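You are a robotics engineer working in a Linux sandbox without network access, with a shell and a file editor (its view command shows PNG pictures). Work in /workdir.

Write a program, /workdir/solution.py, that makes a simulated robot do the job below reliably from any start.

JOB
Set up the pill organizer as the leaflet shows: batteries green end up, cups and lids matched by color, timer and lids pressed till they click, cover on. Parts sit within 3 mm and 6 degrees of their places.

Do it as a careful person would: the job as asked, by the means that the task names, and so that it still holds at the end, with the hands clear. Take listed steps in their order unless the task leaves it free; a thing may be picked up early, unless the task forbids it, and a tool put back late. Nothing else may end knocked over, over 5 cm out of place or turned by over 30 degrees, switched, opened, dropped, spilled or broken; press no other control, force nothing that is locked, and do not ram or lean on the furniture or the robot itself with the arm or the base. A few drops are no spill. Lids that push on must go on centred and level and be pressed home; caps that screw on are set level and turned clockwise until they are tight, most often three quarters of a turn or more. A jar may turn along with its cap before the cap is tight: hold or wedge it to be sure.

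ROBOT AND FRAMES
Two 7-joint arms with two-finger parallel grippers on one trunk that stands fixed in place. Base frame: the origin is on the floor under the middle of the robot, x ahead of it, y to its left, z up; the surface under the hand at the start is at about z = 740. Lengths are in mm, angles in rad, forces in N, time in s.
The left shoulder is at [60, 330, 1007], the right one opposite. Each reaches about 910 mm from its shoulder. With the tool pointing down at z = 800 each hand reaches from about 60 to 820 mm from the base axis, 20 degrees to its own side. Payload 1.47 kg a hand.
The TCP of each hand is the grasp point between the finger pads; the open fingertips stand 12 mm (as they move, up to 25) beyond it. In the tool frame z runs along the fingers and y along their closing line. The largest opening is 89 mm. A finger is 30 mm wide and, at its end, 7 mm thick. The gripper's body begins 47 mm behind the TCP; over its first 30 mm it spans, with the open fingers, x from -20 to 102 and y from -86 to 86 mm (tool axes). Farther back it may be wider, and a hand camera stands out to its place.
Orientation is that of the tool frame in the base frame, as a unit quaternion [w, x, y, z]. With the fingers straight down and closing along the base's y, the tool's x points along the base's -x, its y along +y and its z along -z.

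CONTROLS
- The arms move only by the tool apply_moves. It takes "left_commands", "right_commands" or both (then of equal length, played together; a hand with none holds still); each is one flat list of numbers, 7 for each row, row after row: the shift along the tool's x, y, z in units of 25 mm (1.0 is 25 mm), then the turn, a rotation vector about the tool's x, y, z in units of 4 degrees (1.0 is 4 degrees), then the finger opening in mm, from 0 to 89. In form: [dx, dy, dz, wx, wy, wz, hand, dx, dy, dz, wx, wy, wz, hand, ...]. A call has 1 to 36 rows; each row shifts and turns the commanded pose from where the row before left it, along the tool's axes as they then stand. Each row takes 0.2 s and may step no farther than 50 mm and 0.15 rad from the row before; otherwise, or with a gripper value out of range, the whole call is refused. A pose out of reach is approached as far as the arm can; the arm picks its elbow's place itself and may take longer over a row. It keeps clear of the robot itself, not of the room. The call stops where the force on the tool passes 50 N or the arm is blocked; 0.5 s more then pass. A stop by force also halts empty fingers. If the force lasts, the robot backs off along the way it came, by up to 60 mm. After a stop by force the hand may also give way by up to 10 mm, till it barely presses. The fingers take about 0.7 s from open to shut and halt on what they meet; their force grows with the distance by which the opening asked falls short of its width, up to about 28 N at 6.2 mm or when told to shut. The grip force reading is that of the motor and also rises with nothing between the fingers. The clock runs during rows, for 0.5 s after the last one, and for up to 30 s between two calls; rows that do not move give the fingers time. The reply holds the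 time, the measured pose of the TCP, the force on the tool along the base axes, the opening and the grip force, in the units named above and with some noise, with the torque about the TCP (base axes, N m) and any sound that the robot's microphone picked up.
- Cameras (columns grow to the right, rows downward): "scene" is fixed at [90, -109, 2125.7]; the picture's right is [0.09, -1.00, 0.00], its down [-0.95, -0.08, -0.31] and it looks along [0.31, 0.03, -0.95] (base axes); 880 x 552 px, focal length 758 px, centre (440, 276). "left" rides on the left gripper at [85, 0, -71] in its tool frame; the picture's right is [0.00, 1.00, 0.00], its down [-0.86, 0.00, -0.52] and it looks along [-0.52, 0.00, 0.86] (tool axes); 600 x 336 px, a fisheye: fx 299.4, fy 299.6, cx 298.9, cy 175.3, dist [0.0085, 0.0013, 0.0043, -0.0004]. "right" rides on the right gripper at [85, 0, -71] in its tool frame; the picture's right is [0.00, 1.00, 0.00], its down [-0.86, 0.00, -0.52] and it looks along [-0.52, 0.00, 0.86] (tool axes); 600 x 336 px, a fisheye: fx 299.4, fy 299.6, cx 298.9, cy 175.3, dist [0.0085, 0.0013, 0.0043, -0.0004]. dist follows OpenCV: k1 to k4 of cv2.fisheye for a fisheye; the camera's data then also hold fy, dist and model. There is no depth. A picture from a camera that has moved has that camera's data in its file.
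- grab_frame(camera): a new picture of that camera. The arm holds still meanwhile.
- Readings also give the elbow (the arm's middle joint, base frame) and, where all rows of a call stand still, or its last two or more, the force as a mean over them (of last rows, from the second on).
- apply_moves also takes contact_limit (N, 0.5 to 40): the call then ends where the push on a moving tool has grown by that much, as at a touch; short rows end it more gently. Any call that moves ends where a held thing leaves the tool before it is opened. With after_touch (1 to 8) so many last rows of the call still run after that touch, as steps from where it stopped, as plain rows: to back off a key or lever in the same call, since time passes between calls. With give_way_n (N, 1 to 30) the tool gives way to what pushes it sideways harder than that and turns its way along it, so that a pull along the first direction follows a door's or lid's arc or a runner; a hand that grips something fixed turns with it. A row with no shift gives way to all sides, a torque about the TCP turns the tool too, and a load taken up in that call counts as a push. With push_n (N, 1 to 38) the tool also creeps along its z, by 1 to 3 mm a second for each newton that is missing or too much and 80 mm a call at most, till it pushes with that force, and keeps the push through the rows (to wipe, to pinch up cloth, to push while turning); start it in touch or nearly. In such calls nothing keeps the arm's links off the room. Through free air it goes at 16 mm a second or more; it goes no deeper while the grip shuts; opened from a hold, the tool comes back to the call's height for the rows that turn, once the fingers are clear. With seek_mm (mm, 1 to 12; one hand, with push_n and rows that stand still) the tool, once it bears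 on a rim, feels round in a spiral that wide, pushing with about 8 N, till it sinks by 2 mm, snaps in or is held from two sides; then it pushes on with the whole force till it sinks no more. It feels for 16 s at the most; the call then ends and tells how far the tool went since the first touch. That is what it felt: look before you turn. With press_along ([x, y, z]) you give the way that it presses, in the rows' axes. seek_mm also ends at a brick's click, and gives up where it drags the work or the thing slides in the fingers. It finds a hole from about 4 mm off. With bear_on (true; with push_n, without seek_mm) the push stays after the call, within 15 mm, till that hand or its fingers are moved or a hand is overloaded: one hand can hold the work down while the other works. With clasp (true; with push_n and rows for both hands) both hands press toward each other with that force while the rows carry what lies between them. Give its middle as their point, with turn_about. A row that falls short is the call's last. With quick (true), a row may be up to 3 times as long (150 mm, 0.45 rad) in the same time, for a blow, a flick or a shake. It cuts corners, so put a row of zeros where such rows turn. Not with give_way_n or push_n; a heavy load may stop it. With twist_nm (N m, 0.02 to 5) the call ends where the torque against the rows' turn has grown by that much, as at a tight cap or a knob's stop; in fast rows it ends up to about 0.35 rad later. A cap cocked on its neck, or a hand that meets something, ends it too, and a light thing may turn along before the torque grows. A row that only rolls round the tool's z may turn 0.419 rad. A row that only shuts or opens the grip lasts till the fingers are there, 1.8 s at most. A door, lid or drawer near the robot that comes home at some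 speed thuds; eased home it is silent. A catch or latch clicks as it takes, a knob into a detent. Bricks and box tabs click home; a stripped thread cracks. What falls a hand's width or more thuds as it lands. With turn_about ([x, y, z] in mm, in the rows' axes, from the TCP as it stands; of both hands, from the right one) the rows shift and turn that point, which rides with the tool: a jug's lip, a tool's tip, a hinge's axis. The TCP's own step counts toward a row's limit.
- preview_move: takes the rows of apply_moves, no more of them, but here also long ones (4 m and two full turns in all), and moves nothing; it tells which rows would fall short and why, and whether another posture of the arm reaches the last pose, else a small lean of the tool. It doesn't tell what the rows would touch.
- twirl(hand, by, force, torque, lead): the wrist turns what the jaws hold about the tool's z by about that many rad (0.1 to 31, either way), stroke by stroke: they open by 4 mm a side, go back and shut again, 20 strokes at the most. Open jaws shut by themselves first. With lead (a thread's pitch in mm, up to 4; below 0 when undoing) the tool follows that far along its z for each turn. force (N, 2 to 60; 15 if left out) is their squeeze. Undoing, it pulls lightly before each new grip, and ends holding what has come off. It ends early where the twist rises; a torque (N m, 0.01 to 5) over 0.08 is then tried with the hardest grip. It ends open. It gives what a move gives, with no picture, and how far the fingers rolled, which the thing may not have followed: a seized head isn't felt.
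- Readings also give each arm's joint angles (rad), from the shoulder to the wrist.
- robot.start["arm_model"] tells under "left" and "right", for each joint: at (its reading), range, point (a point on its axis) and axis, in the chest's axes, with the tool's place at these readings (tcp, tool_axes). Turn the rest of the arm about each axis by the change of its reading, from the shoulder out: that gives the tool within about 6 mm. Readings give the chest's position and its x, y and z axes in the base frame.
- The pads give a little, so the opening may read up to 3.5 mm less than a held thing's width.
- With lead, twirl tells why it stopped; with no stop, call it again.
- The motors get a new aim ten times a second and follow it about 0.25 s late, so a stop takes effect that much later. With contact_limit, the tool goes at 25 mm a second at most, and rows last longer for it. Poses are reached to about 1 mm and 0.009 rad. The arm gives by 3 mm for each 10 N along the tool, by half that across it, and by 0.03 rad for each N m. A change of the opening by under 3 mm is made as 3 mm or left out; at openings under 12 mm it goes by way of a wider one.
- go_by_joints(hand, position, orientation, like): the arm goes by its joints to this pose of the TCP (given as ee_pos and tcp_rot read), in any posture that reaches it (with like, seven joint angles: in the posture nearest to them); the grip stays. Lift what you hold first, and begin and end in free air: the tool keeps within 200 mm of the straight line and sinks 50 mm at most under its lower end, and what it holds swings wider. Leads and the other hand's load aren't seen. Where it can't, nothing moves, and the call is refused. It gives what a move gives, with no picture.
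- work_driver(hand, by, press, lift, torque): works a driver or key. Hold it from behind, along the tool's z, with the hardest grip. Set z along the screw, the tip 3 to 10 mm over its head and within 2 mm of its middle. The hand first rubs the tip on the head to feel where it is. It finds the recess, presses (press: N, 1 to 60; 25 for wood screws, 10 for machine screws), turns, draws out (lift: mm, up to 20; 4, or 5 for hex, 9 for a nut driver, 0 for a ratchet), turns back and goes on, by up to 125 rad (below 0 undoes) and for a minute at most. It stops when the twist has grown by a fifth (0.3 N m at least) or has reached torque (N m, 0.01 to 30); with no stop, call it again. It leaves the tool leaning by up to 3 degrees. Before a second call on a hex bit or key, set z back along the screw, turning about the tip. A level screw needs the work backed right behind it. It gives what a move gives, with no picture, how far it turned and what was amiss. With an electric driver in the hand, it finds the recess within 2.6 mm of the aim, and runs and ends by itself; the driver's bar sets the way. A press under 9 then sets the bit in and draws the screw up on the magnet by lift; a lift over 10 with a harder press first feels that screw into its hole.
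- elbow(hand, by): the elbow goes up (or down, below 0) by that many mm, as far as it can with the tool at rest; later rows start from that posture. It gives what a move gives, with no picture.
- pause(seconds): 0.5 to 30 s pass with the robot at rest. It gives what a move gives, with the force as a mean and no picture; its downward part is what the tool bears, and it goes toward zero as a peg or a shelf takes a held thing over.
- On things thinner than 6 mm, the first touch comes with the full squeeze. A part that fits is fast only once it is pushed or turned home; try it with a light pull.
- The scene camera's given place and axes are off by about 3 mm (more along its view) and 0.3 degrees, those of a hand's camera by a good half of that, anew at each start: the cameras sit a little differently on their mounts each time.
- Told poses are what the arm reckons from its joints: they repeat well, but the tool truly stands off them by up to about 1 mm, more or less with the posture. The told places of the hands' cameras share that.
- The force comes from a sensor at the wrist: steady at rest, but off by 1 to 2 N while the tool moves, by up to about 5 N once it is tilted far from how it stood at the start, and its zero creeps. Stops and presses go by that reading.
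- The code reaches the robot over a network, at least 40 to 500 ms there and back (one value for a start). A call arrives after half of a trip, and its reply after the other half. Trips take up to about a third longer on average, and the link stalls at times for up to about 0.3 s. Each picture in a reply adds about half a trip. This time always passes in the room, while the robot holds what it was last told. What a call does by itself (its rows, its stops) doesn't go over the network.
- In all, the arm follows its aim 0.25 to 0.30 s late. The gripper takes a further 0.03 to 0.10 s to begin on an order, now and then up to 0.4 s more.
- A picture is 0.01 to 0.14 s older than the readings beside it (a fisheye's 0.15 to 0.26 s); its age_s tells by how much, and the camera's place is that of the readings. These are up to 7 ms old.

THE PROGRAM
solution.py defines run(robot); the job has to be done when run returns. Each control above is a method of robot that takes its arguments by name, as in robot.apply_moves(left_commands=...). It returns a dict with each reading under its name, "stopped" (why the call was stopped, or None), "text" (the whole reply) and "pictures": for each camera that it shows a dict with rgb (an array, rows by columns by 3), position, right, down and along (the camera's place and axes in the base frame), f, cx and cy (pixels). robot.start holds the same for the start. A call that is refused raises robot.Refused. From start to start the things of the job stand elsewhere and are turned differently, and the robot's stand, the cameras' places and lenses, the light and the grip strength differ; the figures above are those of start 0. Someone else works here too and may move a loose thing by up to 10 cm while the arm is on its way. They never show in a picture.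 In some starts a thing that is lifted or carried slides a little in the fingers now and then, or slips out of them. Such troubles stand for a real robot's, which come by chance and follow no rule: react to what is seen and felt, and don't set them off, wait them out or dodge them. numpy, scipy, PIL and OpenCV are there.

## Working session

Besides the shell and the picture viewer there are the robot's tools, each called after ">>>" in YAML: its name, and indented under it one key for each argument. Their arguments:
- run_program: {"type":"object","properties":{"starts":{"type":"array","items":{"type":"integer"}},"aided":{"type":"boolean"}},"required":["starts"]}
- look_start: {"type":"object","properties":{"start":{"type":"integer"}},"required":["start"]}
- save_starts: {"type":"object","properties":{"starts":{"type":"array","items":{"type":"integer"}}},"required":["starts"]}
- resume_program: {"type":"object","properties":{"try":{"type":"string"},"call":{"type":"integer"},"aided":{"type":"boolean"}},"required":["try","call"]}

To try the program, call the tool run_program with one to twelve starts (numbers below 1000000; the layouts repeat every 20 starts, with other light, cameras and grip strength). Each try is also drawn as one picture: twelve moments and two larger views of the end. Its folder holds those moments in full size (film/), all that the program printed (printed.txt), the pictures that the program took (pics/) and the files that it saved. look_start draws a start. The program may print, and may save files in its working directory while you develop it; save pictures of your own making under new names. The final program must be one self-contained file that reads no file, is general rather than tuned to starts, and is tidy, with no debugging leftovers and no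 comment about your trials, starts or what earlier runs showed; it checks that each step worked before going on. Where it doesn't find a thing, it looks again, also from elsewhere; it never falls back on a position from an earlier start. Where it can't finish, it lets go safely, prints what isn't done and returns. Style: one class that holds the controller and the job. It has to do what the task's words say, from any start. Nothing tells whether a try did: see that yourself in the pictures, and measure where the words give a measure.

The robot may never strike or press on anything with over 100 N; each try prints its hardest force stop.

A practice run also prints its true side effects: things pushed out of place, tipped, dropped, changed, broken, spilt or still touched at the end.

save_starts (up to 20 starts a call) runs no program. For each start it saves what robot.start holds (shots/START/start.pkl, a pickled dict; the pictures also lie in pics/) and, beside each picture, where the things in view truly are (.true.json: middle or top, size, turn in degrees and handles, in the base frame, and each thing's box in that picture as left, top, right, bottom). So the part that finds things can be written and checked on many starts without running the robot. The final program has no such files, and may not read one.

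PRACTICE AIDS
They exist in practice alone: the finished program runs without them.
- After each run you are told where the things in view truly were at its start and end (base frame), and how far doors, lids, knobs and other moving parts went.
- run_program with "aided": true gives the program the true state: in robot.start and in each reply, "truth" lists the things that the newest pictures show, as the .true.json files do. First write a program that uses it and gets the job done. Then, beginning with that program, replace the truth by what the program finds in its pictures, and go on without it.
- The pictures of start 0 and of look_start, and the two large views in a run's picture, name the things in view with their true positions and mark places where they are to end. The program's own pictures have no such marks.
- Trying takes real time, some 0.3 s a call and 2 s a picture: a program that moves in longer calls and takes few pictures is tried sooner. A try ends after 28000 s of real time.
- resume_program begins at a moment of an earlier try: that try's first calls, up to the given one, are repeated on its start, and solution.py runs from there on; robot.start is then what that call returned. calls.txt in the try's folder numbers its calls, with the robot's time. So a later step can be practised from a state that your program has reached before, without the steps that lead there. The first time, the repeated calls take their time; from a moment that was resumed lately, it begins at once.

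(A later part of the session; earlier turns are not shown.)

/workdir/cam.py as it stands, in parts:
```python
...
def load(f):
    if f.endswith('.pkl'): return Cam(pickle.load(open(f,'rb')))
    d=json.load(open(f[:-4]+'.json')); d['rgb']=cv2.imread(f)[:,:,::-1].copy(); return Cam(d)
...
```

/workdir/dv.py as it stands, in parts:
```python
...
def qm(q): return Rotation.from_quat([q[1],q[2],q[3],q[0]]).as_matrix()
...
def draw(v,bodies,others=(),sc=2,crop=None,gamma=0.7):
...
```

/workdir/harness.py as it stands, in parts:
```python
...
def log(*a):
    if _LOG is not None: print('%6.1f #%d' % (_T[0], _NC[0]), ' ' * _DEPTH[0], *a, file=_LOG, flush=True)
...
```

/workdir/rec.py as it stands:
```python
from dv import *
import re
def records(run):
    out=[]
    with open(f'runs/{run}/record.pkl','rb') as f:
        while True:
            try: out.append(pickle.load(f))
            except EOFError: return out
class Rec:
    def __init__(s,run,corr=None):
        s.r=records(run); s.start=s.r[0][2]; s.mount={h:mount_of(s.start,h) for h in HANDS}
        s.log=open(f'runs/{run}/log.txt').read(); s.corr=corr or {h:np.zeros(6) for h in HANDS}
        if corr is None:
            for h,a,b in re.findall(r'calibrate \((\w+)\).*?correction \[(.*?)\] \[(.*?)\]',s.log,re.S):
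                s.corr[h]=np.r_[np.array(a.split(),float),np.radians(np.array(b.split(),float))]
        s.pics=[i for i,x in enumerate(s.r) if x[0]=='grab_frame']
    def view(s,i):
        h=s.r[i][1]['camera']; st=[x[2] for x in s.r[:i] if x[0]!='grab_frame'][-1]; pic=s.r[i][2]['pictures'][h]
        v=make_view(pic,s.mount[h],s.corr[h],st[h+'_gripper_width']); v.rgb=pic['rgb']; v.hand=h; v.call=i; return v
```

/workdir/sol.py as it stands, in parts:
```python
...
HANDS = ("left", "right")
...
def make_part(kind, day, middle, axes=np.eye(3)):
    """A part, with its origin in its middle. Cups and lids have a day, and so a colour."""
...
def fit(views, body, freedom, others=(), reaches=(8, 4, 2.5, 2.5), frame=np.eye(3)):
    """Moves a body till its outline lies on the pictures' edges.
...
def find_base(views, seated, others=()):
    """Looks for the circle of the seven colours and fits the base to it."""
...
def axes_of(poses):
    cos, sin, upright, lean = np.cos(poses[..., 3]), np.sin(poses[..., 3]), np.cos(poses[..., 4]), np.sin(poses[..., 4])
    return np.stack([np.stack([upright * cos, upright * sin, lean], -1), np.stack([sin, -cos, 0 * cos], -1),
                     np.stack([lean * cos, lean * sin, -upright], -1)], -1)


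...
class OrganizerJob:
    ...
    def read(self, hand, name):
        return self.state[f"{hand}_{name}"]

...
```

>>> run_program:
  starts: [1,2,3,4,6,7,8,9,10,11,12,13]

```text
start 1: the program ran to its end; ended at 1293 s after 616 calls; force stops 0; side effects: none; picture: runs/011_start1/film.png
truly, at the start (base frame, mm): pill organizer base middle [556.0, -49.0, 762.0], turned -93.0 degrees; day cup middle [312.0, 192.0, 755.0], turned 80.0 degrees; day cup middle [419.0, 312.0, 755.0], turned -32.0 degrees; day cup middle [476.0, 136.0, 755.0], turned -86.0 degrees; day cup middle [527.0, 240.0, 755.0], turned -86.0 degrees; day cup middle [312.0, 10.0, 755.0], turned -171.0 degrees; day cup middle [540.0, 150.0, 755.0], turned 57.0 degrees; day cup middle [620.0, 125.0, 755.0], turned -83.0 degrees; timer battery middle [679.0, 97.0, 765.0], turned -159.0 degrees; timer battery middle [431.0, 231.0, 765.0], turned -59.0 degrees; dust cover middle [715.0, -371.0, 784.0], turned -96.0 degrees; day lid middle [394.0, -527.0, 747.0], turned -177.0 degrees; day lid middle [679.0, -206.0, 747.0], turned -64.0 degrees; day lid middle [543.0, -317.0, 747.0], turned -94.0 degrees; day lid middle [452.0, -420.0, 747.0], turned -96.0 degrees; day lid middle [544.0, -206.0, 747.0], turned 15.0 degrees
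truly, at the end (base frame, mm): pill organizer base middle [551.0, -53.0, 762.0], turned -93.0 degrees; day cup middle [485.0, -50.0, 769.0], turned 64.0 degrees; day cup middle [513.0, 0.0, 769.0], turned -66.0 degrees; day cup middle [569.0, 10.0, 769.0], turned -93.0 degrees; day cup middle [612.0, -28.0, 769.0], turned -108.0 degrees; day cup middle [609.0, -85.0, 769.0], turned -144.0 degrees; day cup middle [562.0, -119.0, 769.0], turned 34.0 degrees; day cup middle [621.0, 124.0, 755.0], turned -94.0 degrees; timer battery middle [551.0, -64.0, 779.0], turned -167.0 degrees; timer battery middle [552.0, -43.0, 779.0], turned -131.0 degrees; dust cover middle [551.0, -54.0, 798.0], turned -63.0 degrees; day lid middle [485.0, -50.0, 785.0], turned -112.0 degrees; day lid middle [513.0, 0.0, 785.0], turned -39.0 degrees; day lid middle [569.0, 10.0, 785.0], turned -93.0 degrees; day lid middle [398.0, -394.0, 747.0], turned -90.0 degrees; day lid middle [544.0, -206.0, 747.0], turned 15.0 degrees
timer it does not go into its place
timer it does not go into its place
red cup the left hand was stopped: stopped in row 7 (left hand): the held thing left the
red cup it is not to be seen
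blue cup it does not go into its place
blue cup the left hand was stopped: stopped in row 6 (left hand): the held thing left the
pink cup the left hand fell short of its aim
pink cup the left hand fell short of its aim
green lid it is not between the fingers
green lid it is not between the fingers
blue lid it is not between the fingers
blue lid it is not between the fingers
pink lid it does not go into its place
pink lid it does not go into its place
undone [('timer', 0), ('cup', 0), ('cup', 4), ('cup', 6), ('lid', 3), ('lid', 4), ('lid', 6)]
sim 1293 s real 2099 s pics 181

start 2: the program ran to its end; ended at 2114 s after 941 calls; force stops 0; side effects: none; picture: runs/011_start2/film.png
truly, at the start (base frame, mm): pill organizer base middle [569.0, -80.0, 762.0], turned -92.0 degrees; day cup middle [384.0, 261.0, 755.0], turned -31.0 degrees; day cup middle [521.0, 276.0, 755.0], turned 79.0 degrees; day cup middle [401.0, 74.0, 755.0], turned -137.0 degrees; day cup middle [495.0, 155.0, 755.0], turned -97.0 degrees; day cup middle [478.0, 74.0, 755.0], turned -80.0 degrees; day cup middle [596.0, 77.0, 755.0], turned -84.0 degrees; day cup middle [750.0, 21.0, 755.0], turned -83.0 degrees; timer battery middle [413.0, 147.0, 765.0], turned 115.0 degrees; timer battery middle [715.0, -98.0, 765.0], turned -160.0 degrees; dust cover middle [645.0, -381.0, 784.0], turned -97.0 degrees; day lid middle [500.0, -531.0, 747.0], turned 26.0 degrees; day lid middle [737.0, -174.0, 747.0], turned -93.0 degrees; day lid middle [474.0, -238.0, 747.0], turned 83.0 degrees; day lid middle [403.0, -445.0, 747.0], turned -23.0 degrees; day lid middle [654.0, -236.0, 747.0], turned -92.0 degrees
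truly, at the end (base frame, mm): pill organizer base middle [565.0, -85.0, 762.0], turned -93.0 degrees; day cup middle [386.0, 258.0, 755.0], turned -30.0 degrees; day cup middle [527.0, -32.0, 769.0], turned 46.0 degrees; day cup middle [401.0, 71.0, 755.0], turned -142.0 degrees; day cup middle [583.0, 188.0, 755.0], turned -101.0 degrees; day cup middle [623.0, -117.0, 769.0], turned -103.0 degrees; day cup middle [597.0, 74.0, 755.0], turned -84.0 degrees; day cup middle [522.0, -135.0, 769.0], turned -103.0 degrees; timer battery middle [565.0, -96.0, 779.0], turned 103.0 degrees; timer battery middle [566.0, -75.0, 779.0], turned -91.0 degrees; dust cover middle [564.0, -86.0, 798.0], turned -68.0 degrees; day lid middle [499.0, -534.0, 747.0], turned 31.0 degrees; day lid middle [527.0, -32.0, 785.0], turned -93.0 degrees; day lid middle [474.0, -240.0, 747.0], turned 83.0 degrees; day lid middle [401.0, -446.0, 747.0], turned -25.0 degrees; day lid middle [623.0, -117.0, 785.0], turned -121.0 degrees
timer it does not go into its place
timer it does not go into its place
red cup it does not go into its place
red cup it does not go into its place
yellow cup it does not go into its place
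yellow cup it does not go into its place
green cup it is not between the fingers
green cup it does not go into its place
purple cup it does not go into its place
purple cup it does not go into its place
red lid it does not go into its place
red lid it does not go into its place
yellow lid it does not go into its place
yellow lid it does not go into its place
green lid it does not go into its place
green lid it does not go into its place
purple lid it does not go into its place
purple lid it does not go into its place
cover it does not go into its place
undone [('timer', 0), ('cup', 0), ('cup', 2), ('cup', 3), ('cup', 5), ('lid', 0), ('lid', 2), ('lid', 3), ('lid', 5)]
sim 2114 s real 3244 s pics 252

start 3: the program ran to its end; ended at 830 s after 426 calls; force stops 0; side effects: none; picture: runs/011_start3/film.png
truly, at the start (base frame, mm): pill organizer base middle [543.0, -122.0, 762.0], turned -95.0 degrees; day cup middle [369.0, 95.0, 755.0], turned 135.0 degrees; day cup middle [546.0, 303.0, 755.0], turned 17.0 degrees; day cup middle [363.0, -26.0, 755.0], turned -96.0 degrees; day cup middle [487.0, 114.0, 755.0], turned -2.0 degrees; day cup middle [433.0, 52.0, 755.0], turned -87.0 degrees; day cup middle [665.0, 55.0, 755.0], turned -114.0 degrees; day cup middle [542.0, 96.0, 755.0], turned 92.0 degrees; timer battery middle [679.0, 156.0, 765.0], turned -72.0 degrees; timer battery middle [499.0, 198.0, 765.0], turned 159.0 degrees; dust cover middle [618.0, -440.0, 784.0], turned -92.0 degrees; day lid middle [408.0, -572.0, 747.0], turned 19.0 degrees; day lid middle [675.0, -293.0, 747.0], turned -117.0 degrees; day lid middle [455.0, -388.0, 747.0], turned -93.0 degrees; day lid middle [478.0, -505.0, 747.0], turned 157.0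 degrees; day lid middle [521.0, -284.0, 747.0], turned -94.0 degrees
truly, at the end (base frame, mm): pill organizer base middle [539.0, -121.0, 762.0], turned -94.0 degrees; day cup middle [474.0, -115.0, 769.0], turned 125.0 degrees; day cup middle [502.0, -66.0, 769.0], turned -12.0 degrees; day cup middle [559.0, -57.0, 769.0], turned -74.0 degrees; day cup middle [601.0, -96.0, 769.0], turned -14.0 degrees; day cup middle [596.0, -154.0, 769.0], turned -85.0 degrees; day cup middle [549.0, -186.0, 769.0], turned -137.0 degrees; day cup middle [494.0, -169.0, 769.0], turned 70.0 degrees; timer battery middle [539.0, -131.0, 779.0], turned -99.0 degrees; timer battery middle [540.0, -110.0, 779.0], turned 87.0 degrees; dust cover middle [539.0, -119.0, 798.0], turned -57.0 degrees; day lid middle [474.0, -115.0, 785.0], turned 82.0 degrees; day lid middle [502.0, -66.0, 785.0], turned -111.0 degrees; day lid middle [559.0, -57.0, 785.0], turned -36.0 degrees; day lid middle [478.0, -505.0, 747.0], turned 157.0 degrees; day lid middle [596.0, -154.0, 785.0], turned -52.0 degrees
timer it does not go into its place
timer it does not go into its place
green lid it is not between the fingers
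green lid it is not between the fingers
purple lid it is not between the fingers
purple lid it is not between the fingers
undone [('timer', 0), ('lid', 3), ('lid', 5)]
sim 830 s real 1454 s pics 133

start 4: the program ran to its end; ended at 1033 s after 464 calls; force stops 0; side effects: none; picture: runs/011_start4/film.png
truly, at the start (base frame, mm): pill organizer base middle [597.0, -65.0, 762.0], turned -90.0 degrees; day cup middle [481.0, 232.0, 755.0], turned -5.0 degrees; day cup middle [691.0, 283.0, 755.0], turned 149.0 degrees; day cup middle [372.0, -7.0, 755.0], turned -1.0 degrees; day cup middle [636.0, 196.0, 755.0], turned -84.0 degrees; day cup middle [518.0, 114.0, 755.0], turned -120.0 degrees; day cup middle [579.0, 80.0, 755.0], turned -91.0 degrees; day cup middle [746.0, 13.0, 755.0], turned -113.0 degrees; timer battery middle [766.0, 113.0, 765.0], turned 167.0 degrees; timer battery middle [525.0, 173.0, 765.0], turned 9.0 degrees; dust cover middle [646.0, -392.0, 784.0], turned -70.0 degrees; day lid middle [431.0, -568.0, 747.0], turned 24.0 degrees; day lid middle [660.0, -209.0, 747.0], turned -89.0 degrees; day lid middle [392.0, -200.0, 747.0], turned -86.0 degrees; day lid middle [319.0, -416.0, 747.0], turned 141.0 degrees; day lid middle [591.0, -232.0, 747.0], turned -93.0 degrees
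truly, at the end (base frame, mm): pill organizer base middle [596.0, -65.0, 762.0], turned -90.0 degrees; day cup middle [530.0, -64.0, 769.0], turned -31.0 degrees; day cup middle [554.0, -13.0, 769.0], turned 124.0 degrees; day cup middle [610.0, 0.0, 769.0], turned 16.0 degrees; day cup middle [655.0, -36.0, 769.0], turned -103.0 degrees; day cup middle [655.0, -94.0, 769.0], turned -114.0 degrees; day cup middle [610.0, -129.0, 769.0], turned -127.0 degrees; day cup middle [554.0, -116.0, 769.0], turned -171.0 degrees; timer battery middle [595.0, -54.0, 779.0], turned -162.0 degrees; timer battery middle [596.0, -75.0, 779.0], turned -9.0 degrees; dust cover middle [596.0, -64.0, 798.0], turned -37.0 degrees; day lid middle [530.0, -64.0, 785.0], turned 87.0 degrees; day lid middle [554.0, -13.0, 785.0], turned -68.0 degrees; day lid middle [610.0, 0.0, 785.0], turned -56.0 degrees; day lid middle [655.0, -36.0, 785.0], turned 156.0 degrees; day lid middle [610.0, -129.0, 785.0], turned -28.0 degrees
timer it does not go into its place
timer it does not go into its place
blue lid the right hand was stopped: stopped in row 12 (right hand): the held thing left 
blue lid it is not to be seen
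purple lid the right hand fell short of its aim
purple lid the right hand fell short of its aim
undone [('timer', 0), ('lid', 4), ('lid', 5)]
sim 1033 s real 1682 s pics 139

start 6: the program ran to its end; ended at 795 s after 391 calls; force stops 0; side effects: none; picture: runs/011_start6/film.png
truly, at the start (base frame, mm): pill organizer base middle [569.0, -123.0, 762.0], turned -89.0 degrees; day cup middle [352.0, 152.0, 755.0], turned -6.0 degrees; day cup middle [479.0, 233.0, 755.0], turned 101.0 degrees; day cup middle [347.0, 14.0, 755.0], turned -108.0 degrees; day cup middle [453.0, 142.0, 755.0], turned -63.0 degrees; day cup middle [432.0, 32.0, 755.0], turned -92.0 degrees; day cup middle [530.0, 75.0, 755.0], turned -75.0 degrees; day cup middle [660.0, 61.0, 755.0], turned -79.0 degrees; timer battery middle [664.0, 113.0, 765.0], turned -171.0 degrees; timer battery middle [705.0, 260.0, 765.0], turned -150.0 degrees; dust cover middle [616.0, -428.0, 784.0], turned -92.0 degrees; day lid middle [438.0, -582.0, 747.0], turned 133.0 degrees; day lid middle [631.0, -287.0, 747.0], turned -115.0 degrees; day lid middle [478.0, -391.0, 747.0], turned -84.0 degrees; day lid middle [404.0, -503.0, 747.0], turned 45.0 degrees; day lid middle [459.0, -286.0, 747.0], turned -90.0 degrees
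truly, at the end (base frame, mm): pill organizer base middle [564.0, -124.0, 762.0], turned -89.0 degrees; day cup middle [498.0, -125.0, 769.0], turned -21.0 degrees; day cup middle [522.0, -73.0, 769.0], turned 41.0 degrees; day cup middle [578.0, -59.0, 769.0], turned -88.0 degrees; day cup middle [623.0, -94.0, 769.0], turned -77.0 degrees; day cup middle [625.0, -152.0, 769.0], turned -89.0 degrees; day cup middle [580.0, -188.0, 769.0], turned -102.0 degrees; day cup middle [524.0, -176.0, 769.0], turned -102.0 degrees; timer battery middle [564.0, -113.0, 779.0], turned 127.0 degrees; timer battery middle [564.0, -135.0, 779.0], turned 173.0 degrees; dust cover middle [563.0, -123.0, 798.0], turned -60.0 degrees; day lid middle [498.0, -125.0, 785.0], turned -167.0 degrees; day lid middle [522.0, -73.0, 785.0], turned -131.0 degrees; day lid middle [578.0, -59.0, 785.0], turned -29.0 degrees; day lid middle [623.0, -94.0, 785.0], turned 74.0 degrees; day lid middle [625.0, -152.0, 785.0], turned -39.0 degrees
timer it does not go into its place
timer it does not go into its place
undone [('timer', 0)]
sim 795 s real 1395 s pics 119

start 7: the program ran to its end; ended at 930 s after 456 calls; force stops 0; side effects: none; picture: runs/011_start7/film.png
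truly, at the start (base frame, mm): pill organizer base middle [555.0, -6.0, 762.0], turned -92.0 degrees; day cup middle [422.0, 326.0, 755.0], turned -29.0 degrees; day cup middle [522.0, 322.0, 755.0], turned -63.0 degrees; day cup middle [472.0, 191.0, 755.0], turned -84.0 degrees; day cup middle [472.0, 256.0, 755.0], turned -100.0 degrees; day cup middle [378.0, 52.0, 755.0], turned -44.0 degrees; day cup middle [530.0, 185.0, 755.0], turned -100.0 degrees; day cup middle [603.0, 149.0, 755.0], turned -101.0 degrees; timer battery middle [659.0, 148.0, 765.0], turned 130.0 degrees; timer battery middle [707.0, 165.0, 765.0], turned 122.0 degrees; dust cover middle [730.0, -355.0, 784.0], turned -19.0 degrees; day lid middle [513.0, -491.0, 747.0], turned -59.0 degrees; day lid middle [602.0, -172.0, 747.0], turned -110.0 degrees; day lid middle [408.0, -230.0, 747.0], turned -69.0 degrees; day lid middle [455.0, -415.0, 747.0], turned -74.0 degrees; day lid middle [503.0, -227.0, 747.0], turned -160.0 degrees
truly, at the end (base frame, mm): pill organizer base middle [555.0, -6.0, 762.0], turned -92.0 degrees; day cup middle [489.0, -4.0, 769.0], turned -65.0 degrees; day cup middle [515.0, 48.0, 769.0], turned -95.0 degrees; day cup middle [571.0, 58.0, 769.0], turned -94.0 degrees; day cup middle [614.0, 21.0, 769.0], turned -118.0 degrees; day cup middle [613.0, -36.0, 769.0], turned -56.0 degrees; day cup middle [568.0, -70.0, 769.0], turned -91.0 degrees; day cup middle [512.0, -57.0, 769.0], turned -89.0 degrees; timer battery middle [555.0, -16.0, 779.0], turned 121.0 degrees; timer battery middle [555.0, 5.0, 779.0], turned 34.0 degrees; dust cover middle [553.0, -5.0, 798.0], turned 17.0 degrees; day lid middle [489.0, -4.0, 785.0], turned -10.0 degrees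; day lid middle [515.0, 48.0, 785.0], turned -86.0 degrees; day lid middle [571.0, 58.0, 785.0], turned -38.0 degrees; day lid middle [455.0, -415.0, 747.0], turned -74.0 degrees; day lid middle [613.0, -36.0, 785.0], turned -125.0 degrees
timer it does not go into its place
timer the right hand was stopped: stopped in row 5 (right hand): the held thing left t
red lid it is not between the fingers
green lid it is not between the fingers
green lid it is not between the fingers
pink lid the left hand was stopped: stopped in row 9 (left hand): the held thing left the
undone [('timer', 0), ('lid', 3)]
sim 929 s real 1506 s pics 144

start 8: the program ran to its end; ended at 1359 s after 686 calls; force stops 0; side effects: none; picture: runs/011_start8/film.png
truly, at the start (base frame, mm): pill organizer base middle [647.0, 35.0, 762.0], turned -90.0 degrees; day cup middle [704.0, 191.0, 755.0], turned -17.0 degrees; day cup middle [687.0, 400.0, 755.0], turned 14.0 degrees; day cup middle [436.0, 225.0, 755.0], turned -105.0 degrees; day cup middle [579.0, 315.0, 755.0], turned -78.0 degrees; day cup middle [481.0, 135.0, 755.0], turned -56.0 degrees; day cup middle [552.0, 215.0, 755.0], turned -89.0 degrees; day cup middle [805.0, 235.0, 755.0], turned -16.0 degrees; timer battery middle [500.0, 196.0, 765.0], turned 173.0 degrees; timer battery middle [488.0, 324.0, 765.0], turned 173.0 degrees; dust cover middle [808.0, -357.0, 784.0], turned -130.0 degrees; day lid middle [624.0, -341.0, 747.0], turned 100.0 degrees; day lid middle [753.0, -129.0, 747.0], turned -102.0 degrees; day lid middle [549.0, -172.0, 747.0], turned 78.0 degrees; day lid middle [452.0, -270.0, 747.0], turned -79.0 degrees; day lid middle [691.0, -171.0, 747.0], turned -7.0 degrees
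truly, at the end (base frame, mm): pill organizer base middle [647.0, 28.0, 762.0], turned -90.0 degrees; day cup middle [708.0, 191.0, 755.0], turned -17.0 degrees; day cup middle [607.0, 79.0, 769.0], turned -28.0 degrees; day cup middle [662.0, 92.0, 769.0], turned -111.0 degrees; day cup middle [707.0, 56.0, 769.0], turned -98.0 degrees; day cup middle [707.0, -1.0, 769.0], turned -90.0 degrees; day cup middle [662.0, -37.0, 769.0], turned -115.0 degrees; day cup middle [606.0, -24.0, 769.0], turned -42.0 degrees; timer battery middle [647.0, 18.0, 779.0], turned 163.0 degrees; timer battery middle [647.0, 39.0, 779.0], turned 101.0 degrees; dust cover middle [648.0, 26.0, 798.0], turned -97.0 degrees; day lid middle [626.0, -345.0, 747.0], turned 100.0 degrees; day lid middle [607.0, 79.0, 785.0], turned -82.0 degrees; day lid middle [662.0, 92.0, 785.0], turned 102.0 degrees; day lid middle [707.0, 56.0, 785.0], turned -25.0 degrees; day lid middle [707.0, -1.0, 785.0], turned 36.0 degrees
timer it does not go into its place
timer it does not go into its place
red cup it does not go into its place
red cup it does not go into its place
green cup it does not go into its place
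blue cup it does not go into its place
purple cup it does not go into its place
red lid it does not go into its place
red lid it does not go into its place
undone [('timer', 0), ('cup', 0), ('lid', 0)]
sim 1359 s real 2302 s pics 195

start 9: the program ran to its end; ended at 961 s after 454 calls; force stops 0; side effects: none; picture: runs/011_start9/film.png
truly, at the start (base frame, mm): pill organizer base middle [547.0, -165.0, 762.0], turned -90.0 degrees; day cup middle [382.0, 111.0, 755.0], turned -81.0 degrees; day cup middle [502.0, 200.0, 755.0], turned -23.0 degrees; day cup middle [365.0, -24.0, 755.0], turned -108.0 degrees; day cup middle [546.0, 117.0, 755.0], turned -93.0 degrees; day cup middle [443.0, 7.0, 755.0], turned -76.0 degrees; day cup middle [535.0, 24.0, 755.0], turned 138.0 degrees; day cup middle [607.0, -4.0, 755.0], turned -77.0 degrees; timer battery middle [486.0, 127.0, 765.0], turned -165.0 degrees; timer battery middle [441.0, 183.0, 765.0], turned -1.0 degrees; dust cover middle [655.0, -525.0, 784.0], turned 90.0 degrees; day lid middle [291.0, -632.0, 747.0], turned -125.0 degrees; day lid middle [514.0, -439.0, 747.0], turned -84.0 degrees; day lid middle [439.0, -407.0, 747.0], turned -139.0 degrees; day lid middle [331.0, -561.0, 747.0], turned 16.0 degrees; day lid middle [583.0, -325.0, 747.0], turned -94.0 degrees
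truly, at the end (base frame, mm): pill organizer base middle [548.0, -164.0, 762.0], turned -90.0 degrees; day cup middle [482.0, -164.0, 769.0], turned -97.0 degrees; day cup middle [507.0, -112.0, 769.0], turned -73.0 degrees; day cup middle [563.0, -99.0, 769.0], turned -89.0 degrees; day cup middle [607.0, -135.0, 769.0], turned -117.0 degrees; day cup middle [608.0, -192.0, 769.0], turned -74.0 degrees; day cup middle [563.0, -228.0, 769.0], turned 113.0 degrees; day cup middle [607.0, -4.0, 755.0], turned -77.0 degrees; timer battery middle [547.0, -175.0, 779.0], turned 167.0 degrees; timer battery middle [547.0, -153.0, 779.0], turned -57.0 degrees; dust cover middle [547.0, -164.0, 798.0], turned 127.0 degrees; day lid middle [482.0, -164.0, 785.0], turned -52.0 degrees; day lid middle [507.0, -112.0, 785.0], turned -45.0 degrees; day lid middle [563.0, -99.0, 785.0], turned -121.0 degrees; day lid middle [607.0, -135.0, 785.0], turned 56.0 degrees; day lid middle [608.0, -192.0, 785.0], turned 6.0 degrees
timer it is not to be seen
timer it is not to be seen
pink cup it is not to be seen
pink cup it is not to be seen
blue lid it is not between the fingers
purple lid it is not between the fingers
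purple lid it is not between the fingers
pink lid it does not go into its place
pink lid it does not go into its place
undone [('timer', 0), ('cup', 6), ('lid', 5), ('lid', 6)]
sim 961 s real 1601 s pics 142

start 10: the program ran to its end; ended at 962 s after 489 calls; force stops 0; side effects: none; picture: runs/011_start10/film.png
truly, at the start (base frame, mm): pill organizer base middle [597.0, -165.0, 762.0], turned -90.0 degrees; day cup middle [336.0, 77.0, 755.0], turned -137.0 degrees; day cup middle [515.0, 108.0, 755.0], turned 145.0 degrees; day cup middle [419.0, 46.0, 755.0], turned 158.0 degrees; day cup middle [590.0, 90.0, 755.0], turned 12.0 degrees; day cup middle [399.0, -142.0, 755.0], turned -111.0 degrees; day cup middle [510.0, -1.0, 755.0], turned -69.0 degrees; day cup middle [672.0, 15.0, 755.0], turned -81.0 degrees; timer battery middle [748.0, -39.0, 765.0], turned -50.0 degrees; timer battery middle [725.0, 35.0, 765.0], turned -170.0 degrees; dust cover middle [711.0, -514.0, 784.0], turned -101.0 degrees; day lid middle [322.0, -578.0, 747.0], turned 139.0 degrees; day lid middle [747.0, -311.0, 747.0], turned -98.0 degrees; day lid middle [381.0, -327.0, 747.0], turned -62.0 degrees; day lid middle [397.0, -422.0, 747.0], turned 167.0 degrees; day lid middle [630.0, -343.0, 747.0], turned -105.0 degrees
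truly, at the end (base frame, mm): pill organizer base middle [596.0, -163.0, 762.0], turned -90.0 degrees; day cup middle [530.0, -163.0, 769.0], turned -143.0 degrees; day cup middle [554.0, -111.0, 769.0], turned 99.0 degrees; day cup middle [611.0, -99.0, 769.0], turned 135.0 degrees; day cup middle [655.0, -134.0, 769.0], turned -7.0 degrees; day cup middle [656.0, -192.0, 769.0], turned -86.0 degrees; day cup middle [611.0, -227.0, 769.0], turned -96.0 degrees; day cup middle [555.0, -215.0, 769.0], turned -101.0 degrees; timer battery middle [596.0, -174.0, 779.0], turned -57.0 degrees; timer battery middle [596.0, -153.0, 779.0], turned 135.0 degrees; dust cover middle [595.0, -164.0, 798.0], turned -69.0 degrees; day lid middle [530.0, -163.0, 785.0], turned -158.0 degrees; day lid middle [554.0, -111.0, 785.0], turned -106.0 degrees; day lid middle [611.0, -99.0, 785.0], turned -59.0 degrees; day lid middle [655.0, -134.0, 785.0], turned -180.0 degrees; day lid middle [656.0, -192.0, 785.0], turned -51.0 degrees
timer it does not go into its place
timer it does not go into its place
green cup it does not go into its place
purple lid it is not between the fingers
undone [('timer', 0)]
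sim 962 s real 1646 s pics 147

start 11: the program ran to its end; ended at 910 s after 425 calls; force stops 0; side effects: none; picture: runs/011_start11/film.png
truly, at the start (base frame, mm): pill organizer base middle [588.0, 31.0, 762.0], turned -99.0 degrees; day cup middle [444.0, 318.0, 755.0], turned -167.0 degrees; day cup middle [543.0, 362.0, 755.0], turned -84.0 degrees; day cup middle [523.0, 288.0, 755.0], turned -79.0 degrees; day cup middle [520.0, 223.0, 755.0], turned -81.0 degrees; day cup middle [416.0, 247.0, 755.0], turned 97.0 degrees; day cup middle [580.0, 203.0, 755.0], turned -90.0 degrees; day cup middle [642.0, 204.0, 755.0], turned 139.0 degrees; timer battery middle [628.0, 394.0, 765.0], turned 137.0 degrees; timer battery middle [623.0, 300.0, 765.0], turned -78.0 degrees; dust cover middle [680.0, -327.0, 784.0], turned -7.0 degrees; day lid middle [503.0, -381.0, 747.0], turned -40.0 degrees; day lid middle [662.0, -139.0, 747.0], turned -84.0 degrees; day lid middle [493.0, -151.0, 747.0], turned -1.0 degrees; day lid middle [387.0, -280.0, 747.0], turned -107.0 degrees; day lid middle [573.0, -172.0, 747.0], turned -74.0 degrees
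truly, at the end (base frame, mm): pill organizer base middle [585.0, 30.0, 762.0], turned -98.0 degrees; day cup middle [519.0, 40.0, 769.0], turned 163.0 degrees; day cup middle [551.0, 87.0, 769.0], turned -114.0 degrees; day cup middle [609.0, 91.0, 769.0], turned -98.0 degrees; day cup middle [648.0, 51.0, 769.0], turned -93.0 degrees; day cup middle [639.0, -7.0, 769.0], turned 50.0 degrees; day cup middle [590.0, -36.0, 769.0], turned -90.0 degrees; day cup middle [536.0, -14.0, 769.0], turned 116.0 degrees; timer battery middle [587.0, 40.0, 779.0], turned 45.0 degrees; timer battery middle [584.0, 20.0, 779.0], turned -105.0 degrees; dust cover middle [584.0, 30.0, 798.0], turned 27.0 degrees; day lid middle [519.0, 40.0, 785.0], turned -17.0 degrees; day lid middle [551.0, 87.0, 785.0], turned -61.0 degrees; day lid middle [609.0, 91.0, 785.0], turned 24.0 degrees; day lid middle [648.0, 51.0, 785.0], turned -123.0 degrees; day lid middle [639.0, -7.0, 785.0], turned -53.0 degrees
timer it does not go into its place
timer it does not go into its place
red lid the right hand was stopped: stopped in row 8 (right hand): the held thing left t
undone [('timer', 0)]
sim 910 s real 1524 s pics 130

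start 12: the program ran to its end; ended at 733 s after 383 calls; force stops 0; side effects: none; picture: runs/011_start12/film.png
truly, at the start (base frame, mm): pill organizer base middle [498.0, -62.0, 762.0], turned -96.0 degrees; day cup middle [296.0, 109.0, 755.0], turned 149.0 degrees; day cup middle [499.0, 273.0, 755.0], turned 166.0 degrees; day cup middle [462.0, 125.0, 755.0], turned -84.0 degrees; day cup middle [504.0, 202.0, 755.0], turned -107.0 degrees; day cup middle [435.0, 205.0, 755.0], turned 9.0 degrees; day cup middle [537.0, 112.0, 755.0], turned -91.0 degrees; day cup middle [609.0, 100.0, 755.0], turned 62.0 degrees; timer battery middle [679.0, 96.0, 765.0], turned 107.0 degrees; timer battery middle [389.0, 271.0, 765.0], turned -124.0 degrees; dust cover middle [592.0, -388.0, 784.0], turned -86.0 degrees; day lid middle [471.0, -607.0, 747.0], turned 105.0 degrees; day lid middle [657.0, -233.0, 747.0], turned -114.0 degrees; day lid middle [430.0, -350.0, 747.0], turned -17.0 degrees; day lid middle [430.0, -488.0, 747.0], turned 33.0 degrees; day lid middle [499.0, -224.0, 747.0], turned 166.0 degrees
truly, at the end (base frame, mm): pill organizer base middle [494.0, -61.0, 762.0], turned -96.0 degrees; day cup middle [428.0, -54.0, 769.0], turned 147.0 degrees; day cup middle [458.0, -5.0, 769.0], turned 133.0 degrees; day cup middle [515.0, 2.0, 769.0], turned -97.0 degrees; day cup middle [556.0, -38.0, 769.0], turned -106.0 degrees; day cup middle [550.0, -95.0, 769.0], turned -35.0 degrees; day cup middle [502.0, -127.0, 769.0], turned -122.0 degrees; day cup middle [448.0, -108.0, 769.0], turned -13.0 degrees; dust cover middle [493.0, -60.0, 798.0], turned -48.0 degrees; day lid middle [428.0, -54.0, 785.0], turned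 75.0 degrees; day lid middle [458.0, -5.0, 785.0], turned -34.0 degrees; day lid middle [515.0, 2.0, 785.0], turned 34.0 degrees; day lid middle [556.0, -38.0, 785.0], turned 46.0 degrees; day lid middle [502.0, -123.0, 794.0], turned -164.0 degrees; day lid middle [382.0, -256.0, 747.0], turned -112.0 degrees; day lid middle [448.0, -108.0, 785.0], turned -98.0 degrees
blue lid the right hand was stopped: stopped in row 6 (right hand): the held thing left t
blue lid the right hand was stopped: stopped in row 11 (right hand): the held thing left 
purple lid it is not between the fingers
purple lid it is not between the fingers
undone [('lid', 4), ('lid', 5)]
sim 733 s real 1283 s pics 122

start 13: the program ran to its end; ended at 1589 s after 723 calls; force stops 0; side effects: none; picture: runs/011_start13/film.png
truly, at the start (base frame, mm): pill organizer base middle [547.0, -65.0, 762.0], turned -90.0 degrees; day cup middle [321.0, 176.0, 755.0], turned 15.0 degrees; day cup middle [511.0, 256.0, 755.0], turned -97.0 degrees; day cup middle [408.0, 188.0, 755.0], turned 8.0 degrees; day cup middle [527.0, 186.0, 755.0], turned -80.0 degrees; day cup middle [444.0, 119.0, 755.0], turned -119.0 degrees; day cup middle [548.0, 121.0, 755.0], turned -97.0 degrees; day cup middle [715.0, 14.0, 755.0], turned -2.0 degrees; timer battery middle [464.0, 250.0, 765.0], turned 57.0 degrees; timer battery middle [603.0, 116.0, 765.0], turned -160.0 degrees; dust cover middle [618.0, -396.0, 784.0], turned -85.0 degrees; day lid middle [305.0, -446.0, 747.0], turned -148.0 degrees; day lid middle [630.0, -246.0, 747.0], turned -66.0 degrees; day lid middle [368.0, -245.0, 747.0], turned -106.0 degrees; day lid middle [360.0, -352.0, 747.0], turned -10.0 degrees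; day lid middle [524.0, -256.0, 747.0], turned 178.0 degrees
truly, at the end (base frame, mm): pill organizer base middle [547.0, -70.0, 762.0], turned -90.0 degrees; day cup middle [480.0, -70.0, 769.0], turned 1.0 degrees; day cup middle [505.0, -19.0, 769.0], turned -165.0 degrees; day cup middle [560.0, -6.0, 769.0], turned -4.0 degrees; day cup middle [605.0, -41.0, 769.0], turned -97.0 degrees; day cup middle [445.0, 118.0, 755.0], turned -119.0 degrees; day cup middle [548.0, 118.0, 755.0], turned -99.0 degrees; day cup middle [506.0, -122.0, 769.0], turned -21.0 degrees; timer battery middle [546.0, -81.0, 779.0], turned 30.0 degrees; timer battery middle [547.0, -59.0, 779.0], turned 133.0 degrees; dust cover middle [546.0, -71.0, 798.0], turned -50.0 degrees; day lid middle [480.0, -70.0, 785.0], turned -91.0 degrees; day lid middle [505.0, -19.0, 785.0], turned -79.0 degrees; day lid middle [560.0, -6.0, 785.0], turned -118.0 degrees; day lid middle [360.0, -352.0, 747.0], turned -10.0 degrees; day lid middle [524.0, -258.0, 747.0], turned -173.0 degrees
timer it does not go into its place
timer it does not go into its place
green cup it does not go into its place
blue cup it does not go into its place
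blue cup it does not go into its place
purple cup it does not go into its place
purple cup it does not go into its place
green lid it is not between the fingers
green lid it is not between the fingers
blue lid it does not go into its place
blue lid it does not go into its place
purple lid it does not go into its place
purple lid it does not go into its place
undone [('timer', 0), ('cup', 4), ('cup', 5), ('lid', 3), ('lid', 4), ('lid', 5)]
sim 1589 s real 2521 s pics 202
```

```bash
cd /workdir && for s in 1 2 3 4 6 12; do python3 summ.py 011_start$s | grep tim | head -1 | sed 's/.* B/B/' | cut -c1-260; done; python3 summ.py 011_start2 | grep cup | sed 's/pk [^h]*//' | cut -c1-250 | head -8
```

```text
B-0.1,-0.1,-0.0 y30 L4(0.1,0.2,5.7) L11(0.9,1.1,3.6) NOT L4(0.9,0.2,5.8) L11(0.4,0.6,4.2) NOT L4(0.1,0.4,5.8) L11(0.7,0.4,5.1) NOT !!'it does not go into its place'
B-0.7,-0.7,-0.1 y26 L4(0.5,0.6,6.5) L11(0.7,0.7,4.6) NOT L4(0.7,0.4,6.4) L11(0.5,1.1,4.9) NOT L4(0.4,0.2,6.7) L11(0.7,0.3,6.2) NOT !!'it does not go into its place'
B-0.3,0.2,-0.3 y23 L4(0.5,-0.2,6.6) L11(1.8,0.5,4.0) NOT L4(0.8,-0.1,8.1) L11(0.1,0.2,6.0) NOT L4(0.6,-0.2,7.3) L11(0.8,0.3,6.0) NOT !!'it does not go into its place'
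B-0.0,0.1,-0.2 y26 L4(0.5,-0.2,6.8) L11(0.9,0.2,5.8) NOT L4(0.2,0.0,6.9) L11(0.9,0.6,5.8) NOT L4(0.6,0.4,6.7) L11(0.4,0.2,4.8) NOT !!'it does not go into its place'
B-1.5,-0.7,-0.4 y22 L4(1.4,0.2,7.1) L11(1.5,0.5,5.4) NOT L4(0.2,-0.1,7.1) L11(0.7,-0.3,5.0) NOT L4(0.0,0.2,6.8) L11(0.6,0.2,5.0) NOT !!'it does not go into its place'
B-2.0,0.1,0.1 y32 L4(0.5,0.3,8.1) L11(0.9,1.0,7.4) NOT L4(1.6,-0.4,6.1) L11(1.8,0.9,3.9) NOT L4(1.2,0.4,6.2) L11(2.0,1.5,3.2) L20(2.1,0.5,-0.2) L30(2.9,0.8,-12.9)* I-2.2,-0.1 .76/30 0.9
#149 cup0 l t0 h-0.6,-0.9,25.1 .82/37 h-0.6,-0.9,25.1 .82/37 h-0.5,-0.9,25.1 .82/37 h-0.5,-0.9,25.1 .80/37 B-0.1,-0.7,-0.2 y-43 B-0.2,0.1,-0.1 y-43 B0.2,-0.2,-0.0 y-43 L4(0.2,0.4,6.1) L11(0.3,0.8,5.4) NOT L4(0.2,0.3,5.8) L11(0.3,0.6,5.4) NOT L4(0.8,0
#198 cup0 l t0 h-1.5,-0.8,25.3 .81/35 h-1.7,-0.9,25.3 .78/37 h-1.8,-1.0,25.3 .80/36 h-1.8,-1.0,25.3 .78/37 B0.5,-0.0,0.0 y-43 B0.0,0.2,-0.0 y-43 B0.1,0.0,-0.0 y-43 L4(-0.1,0.6,5.6) L11(-0.2,0.9,5.2) NOT L4(0.2,-0.5,6.5) L11(0.3,-0.2,6.1) NOT L4(0.1,0
#226 cup1 l t0 h-0.3,-0.9,24.6 .82/37 h-0.2,-0.9,24.6 .80/36 h-0.2,-1.0,24.6 .80/37 B0.3,-0.2,0.3 y-38 B0.2,-0.2,-0.0 y-38 L4(0.0,-0.1,6.0) L11(0.0,0.2,5.7) NOT L4(-0.0,0.7,0.7) I-0.5,0.0 .72/24 0.5
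#246 cup2 l t0 h-0.8,-0.9,25.0 .82/36 h-0.7,-0.9,25.0 .82/36 h-0.8,-0.9,25.0 .82/36 h-0.7,-0.9,25.0 .82/36 B-0.3,-0.0,-0.1 y-24 B0.0,-0.1,0.4 y-24 B-0.0,0.2,0.2 y-24 L4(0.4,0.1,6.4) L11(0.4,0.7,5.6) NOT L4(0.1,0.4,5.6) L11(0.1,0.3,5.8) NOT L4(0.3,-0.
#294 cup2 l t0 h-0.6,-0.9,24.4 .81/34 h-0.5,-0.8,24.4 .80/33 h-0.5,-0.8,24.4 .81/34 h-0.5,-0.8,24.4 .81/34 B0.9,-0.1,0.2 y-24 B0.0,0.1,0.2 y-24 B0.1,-0.1,0.2 y-24 L4(0.2,0.4,5.9) L11(0.4,0.4,5.7) NOT L4(0.2,-0.2,6.3) L11(0.3,0.5,5.3) NOT L4(-0.0,0.1,
#322 cup3 l t5 he fingers'
#348 cup3 l t5 h-2.4,-0.9,24.9 .74/38 h-2.3,-0.8,24.9 .33/34 h-2.3,-0.8,24.9 .36/36 h-2.3,-0.9,24.9 .32/36 B0.7,-0.1,0.4 y-34 B0.1,-0.2,0.6 y-34 B0.0,0.2,0.3 y-34 L4(-0.1,-0.4,6.1) L11(0.2,0.6,5.4) NOT L4(0.0,-0.5,6.5) L11(0.2,0.9,5.2) NOT L4(0.0,-0.
#376 cup4 r t0 h1.0,-0.4,26.4 .83/39 h1.0,-0.4,26.4 .77/39 B-0.8,0.1,0.2 y21 L4(0.4,0.4,-0.1) I0.1,-0.1 .76/29 0.5
```

```bash
cd /workdir && cat > t7.py <<'EOF'
import re,glob,numpy as np
np.set_printoptions(suppress=True,precision=2,linewidth=200)
num=lambda s:np.array(re.findall(r'-?\d+\.?\d*',s),float)
rows=[]
for f in sorted(glob.glob('runs/011_*/log.txt')):
    L=open(f).read().split('\n')
    for i,l in enumerate(L):
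        m=re.search(r'> seat \((\w+), \((\w+), (\d)\), \[(.*?)\]',l)
        if m and m[2] in('cup','lid'):
            g=num(m[4]); b=num(re.search(r'\[(.*?)\]',L[i-1])[1]); a=num(re.search(r'\[(.*?)\]',L[i+2])[1])
            rows.append((m[1],m[2],*(b-g[:3])[:2],*(a-g[:3])))
for h in('left','right'):
    A=np.array([r[2:] for r in rows if r[0]==h and r[1]=='cup'])
    print(h,len(A),'before mean',A[:,:2].mean(0),'sd',A[:,:2].std(0),'after mean',A[:,2:4].mean(0),'sd',A[:,2:4].std(0),'corr',np.corrcoef(A[:,0],A[:,2])[0,1].round(2),np.corrcoef(A[:,1],A[:,3])[0,1].round(2), 'rim share',(A[:,4]>3).mean().round(2))
    R=A[A[:,4]>3]; print('  rim: after mean',R[:,2:].mean(0),R[:,2:].std(0)); R=A[A[:,4]<3]; print('  in: after mean',R[:,2:].mean(0),R[:,2:].std(0))
EOF
python3 t7.py; python3 - <<'EOF'
import sys; sys.path.insert(0,'/workdir')
import os; os.chdir('/workdir')
from rec import *
r=Rec('011_start2').r
# still readings: repeatability
for i in range(156,166):
    n,k,o=r[i]
    if n=='apply_moves': print(i,len(k.get('left_commands',[]))//7,o['left_ee_pos'],np.round(np.degrees(Rotation.from_matrix(qm(o['left_tcp_rot'])).apply([0,0,1])[:2]),2),o['left_ft_force'],o['left_ft_torque'],o['time_s'],(o['stopped'] or '')[:20])
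EOF
```

```text
left 129 before mean [-0.02  0.04] sd [0.39 0.37] after mean [ 0.19 -0.08] sd [0.36 0.41] corr -0.03 -0.09 rim share 0.64
  rim: after mean [0.1  0.04 5.8 ] [0.35 0.31 0.6 ]
  in: after mean [ 0.36 -0.31  0.3 ] [0.33 0.47 0.44]
right 20 before mean [0.13 0.08] sd [0.28 0.37] after mean [ 0.26 -0.06] sd [0.36 0.39] corr 0.09 -0.45 rim share 0.7
  rim: after mean [ 0.33 -0.12  5.26] [0.3  0.31 0.32]
  in: after mean [ 0.1   0.08 -0.44] [0.44 0.5  1.33]
156 1 [384.1, 260.0, 780.2] [-0.33  0.15] [-0.3, -0.1, -0.1] [0.02, -0.05, 0.0] 405.5 
157 5 [384.0, 260.1, 795.2] [-0.22  0.14] [-0.5, 0.2, -0.5] [-0.03, -0.06, -0.01] 407.3 
159 20 [472.8, -58.6, 818.6] [-0.15 -0.06] [-0.5, -0.1, -0.1] [0.02, -0.07, -0.01] 412.6 
161 9 [499.0, -82.9, 804.9] [-0.15 -0.06] [-0.1, 0.0, -0.2] [0.01, -0.01, 0.0] 415.6 
162 7 [499.2, -82.8, 800.0] [-0.06  0.15] [-0.4, 0.5, 0.2] [0.04, -0.03, -0.01] 417.3 stopped in row 4 (le
163 11 [499.3, -82.4, 799.3] [-0.21  0.08] [-0.9, 0.3, 0.4] [0.04, -0.07, 0.0] 419.5 stopped in row 7 (le
164 9 [473.1, -59.8, 817.3] [-0.    0.62] [-0.3, -0.1, -0.2] [0.02, -0.04, -0.01] 422.2 
```

```bash
cd /workdir && cat > t8.py <<'EOF'
# extract cup attempts with their pictures
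from rec import *
num=lambda s:np.array(re.findall(r'-?\d+\.?\d*',s),float)
out=[]
for run in sorted(glob.glob('runs/011_*'))+['runs/010_start0','runs/010_start5']:
    run=run[5:]; R=Rec(run); txt=R.log
    for blk in re.split(r'(?=^.*> fit_part)',txt,flags=re.M)[1:]:
        kind,idx=re.search(r'fit_part \(\((\w+), (\d)',blk).groups()
        if kind!='cup' or '> seat' not in blk: continue
        pk=blk.split('> place')[0]
        pics=[int(c) for c in re.findall(r'#(\d+)\s+pic',pk.split('> pick')[1])]
        p=num(re.findall(r'fit cup\d\[(.*?)\]',pk)[2])
        pv=[R.view(c) for c in pics]
        for v in pv: v.hsv=None
        for n,sb in enumerate(blk.split('> sight')[1:]):
            m=re.search(r'> seat \((\w+), .*?\[(.*?)\]\)\n.*\n.*#(\d+) ',sb)
            if not m or n>1: continue
            h=m[1]; g=num(m[2]); o=R.r[int(m[3])][2]
            c=int(re.search(r'#(\d+)\s+pic',sb)[1]); b=num(re.search(r'fit base\[(.*?)\]',sb)[1]); hd=num(re.search(r'held cup\d\[(.*?)\]',sb)[1])
            out.append(dict(run=run,hand=h,day=int(idx),goal=g,pos=np.array(o[h+'_ee_pos']),R=qm(o[h+'_tcp_rot']),rim=o[h+'_ee_pos'][2]-g[2]>3,picks=pics,sight=c,part=p,base=b,held=hd))
pickle.dump(out,open('v/att.pkl','wb'))
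for run in sorted({a['run'] for a in out}):
    for h in HANDS:
        s=''
        for a in out:
            if a['run']==run and a['hand']==h:
                d=(a['pos']-a['goal'][:3]+a['R']@a['held']-axes_of(a['goal'])@a['held'])@axes_of(a['goal']*[1,1,1,1,0])
                s+=' %s(%.1f,%.1f)'%('X' if a['rim'] else 'o',d[0],d[1])
        if s: print(run[4:],h[0],s[:200])
EOF
python3 t8.py
```

```text
start0 l  o(0.3,0.4) o(-0.1,-0.1) o(0.6,-0.2) o(1.0,0.3) o(0.3,0.5) o(0.9,0.3)
start0 r  o(0.4,-0.2)
start5 l  X(-0.0,-0.0) o(1.0,-0.2)
start5 r  X(0.4,0.2) o(0.3,0.4) X(0.3,-0.1) o(0.8,0.2) o(0.1,0.7)
start1 l  X(0.3,0.4) X(-1.2,-0.1) X(0.3,-0.5) o(-0.1,-0.3) o(-0.1,-0.1) o(0.0,-0.2) X(-0.2,-0.3) X(-0.3,-0.3) X(-0.5,0.3) X(0.2,-0.7) X(0.3,-0.7) X(0.1,-0.3)
start10 l  X(0.3,0.2) X(0.2,0.3) o(0.4,0.4) o(1.0,0.3)
start10 r  o(0.7,-0.2) X(0.1,-0.1) X(0.4,0.1) X(0.2,0.0) X(0.2,0.1) X(-0.2,0.7) X(0.5,0.0) X(0.0,-0.2)
start11 l  X(0.7,-0.1) X(0.3,-0.1) o(0.4,-0.7) o(0.5,-0.4) o(-0.1,-0.6) o(0.7,-0.7) o(0.0,-0.3)
start12 l  o(0.1,-0.3) o(0.7,-0.2) o(1.1,0.0) o(0.7,-0.1) o(1.4,-0.1) o(1.2,0.3)
start12 r  X(0.3,1.1)
start13 l  o(0.2,-0.4) X(-0.4,-0.2) X(-0.3,-0.1) X(-0.1,-0.6) X(-0.3,-0.2) X(0.2,0.1) X(0.3,-0.5) X(-0.0,-0.2) X(-0.4,-0.2) X(-0.1,0.1) X(-0.0,-0.2) X(0.2,-0.1) X(-0.7,-0.3) X(0.5,-0.1) X(-0.4,-0.3) X(0.3,0.6) 
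start2 l  X(-0.2,-0.4) X(-0.1,-0.4) X(-0.6,-0.5) X(0.6,0.2) X(0.1,0.0) o(-0.5,-0.5) X(0.3,-0.3) X(-0.0,-0.5) X(0.1,-0.4) X(0.3,0.2) X(0.1,0.4) X(0.2,0.6) X(0.7,-0.3) X(0.5,0.3) X(-0.0,0.1) X(0.4,-0.2) X(0.1,-0
start2 r  o(0.7,-0.2)
start3 l  o(-0.1,0.2) o(0.4,0.3) o(0.9,0.4) o(0.8,0.5) o(0.6,0.3) o(1.0,0.4)
start3 r  X(0.6,0.0)
start4 l  o(1.0,-0.3) o(0.6,-0.0) o(0.8,0.0) o(0.7,-0.1) o(-0.0,-0.5)
start4 r  o(0.3,-1.0) X(0.5,0.7)
start6 l  o(0.6,0.3) o(1.2,-0.1) o(0.8,0.5) o(0.6,0.4) X(0.7,0.2)
start6 r  X(-0.2,0.0) o(0.2,0.1)
start7 l  o(0.3,0.6) o(0.5,0.3) o(0.6,0.1) o(0.5,0.1) o(0.6,0.5) o(0.5,0.3) o(1.2,0.2)
start8 l  X(-0.4,0.1) X(0.3,-0.0) X(-0.3,0.4) X(-0.4,0.3) X(0.5,-0.0) X(-0.5,0.1) X(-0.4,0.1) X(-0.0,0.2) X(0.1,0.0) o(0.3,0.5) X(0.0,0.6) X(-0.1,-0.1) o(-0.1,0.1) X(0.0,-0.2) X(0.5,-0.7) X(-0.4,-0.1) X(0.0,0.
start9 l  o(0.7,0.0) o(0.9,0.2) o(1.0,0.0)
start9 r  o(-0.2,0.8) X(0.2,1.0) o(0.0,0.2)
```

```bash
cd /workdir && cat > t9.py <<'EOF'
from rec import *
A=pickle.load(open('v/att.pkl','rb'))
a=[a for a in A if a['run']=='011_start2' and a['day']==2][0]
R=Rec(a['run']); v=R.view(a['sight'])
cup=make_part('cup',a['day'],v.tool.p+v.tool.R@a['held'])
base=find_base([v],[('battery',0),('battery',1),('cup',1)])
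base=fit([v],base,(3,3,1.5,0,0,0.03),[cup],(8,4,2.5,2.5))
print(base.p,a['base'],base.score)
im=draw(v,[cup,base],[cup,base],sc=2.4)
cv2.imwrite('v/a.png',im[:, 270:1170])
EOF
python3 t9.py
```

```text
[565.36 -85.12 753.95] [565.37 -85.14 753.95] 0.9085872576177285
```

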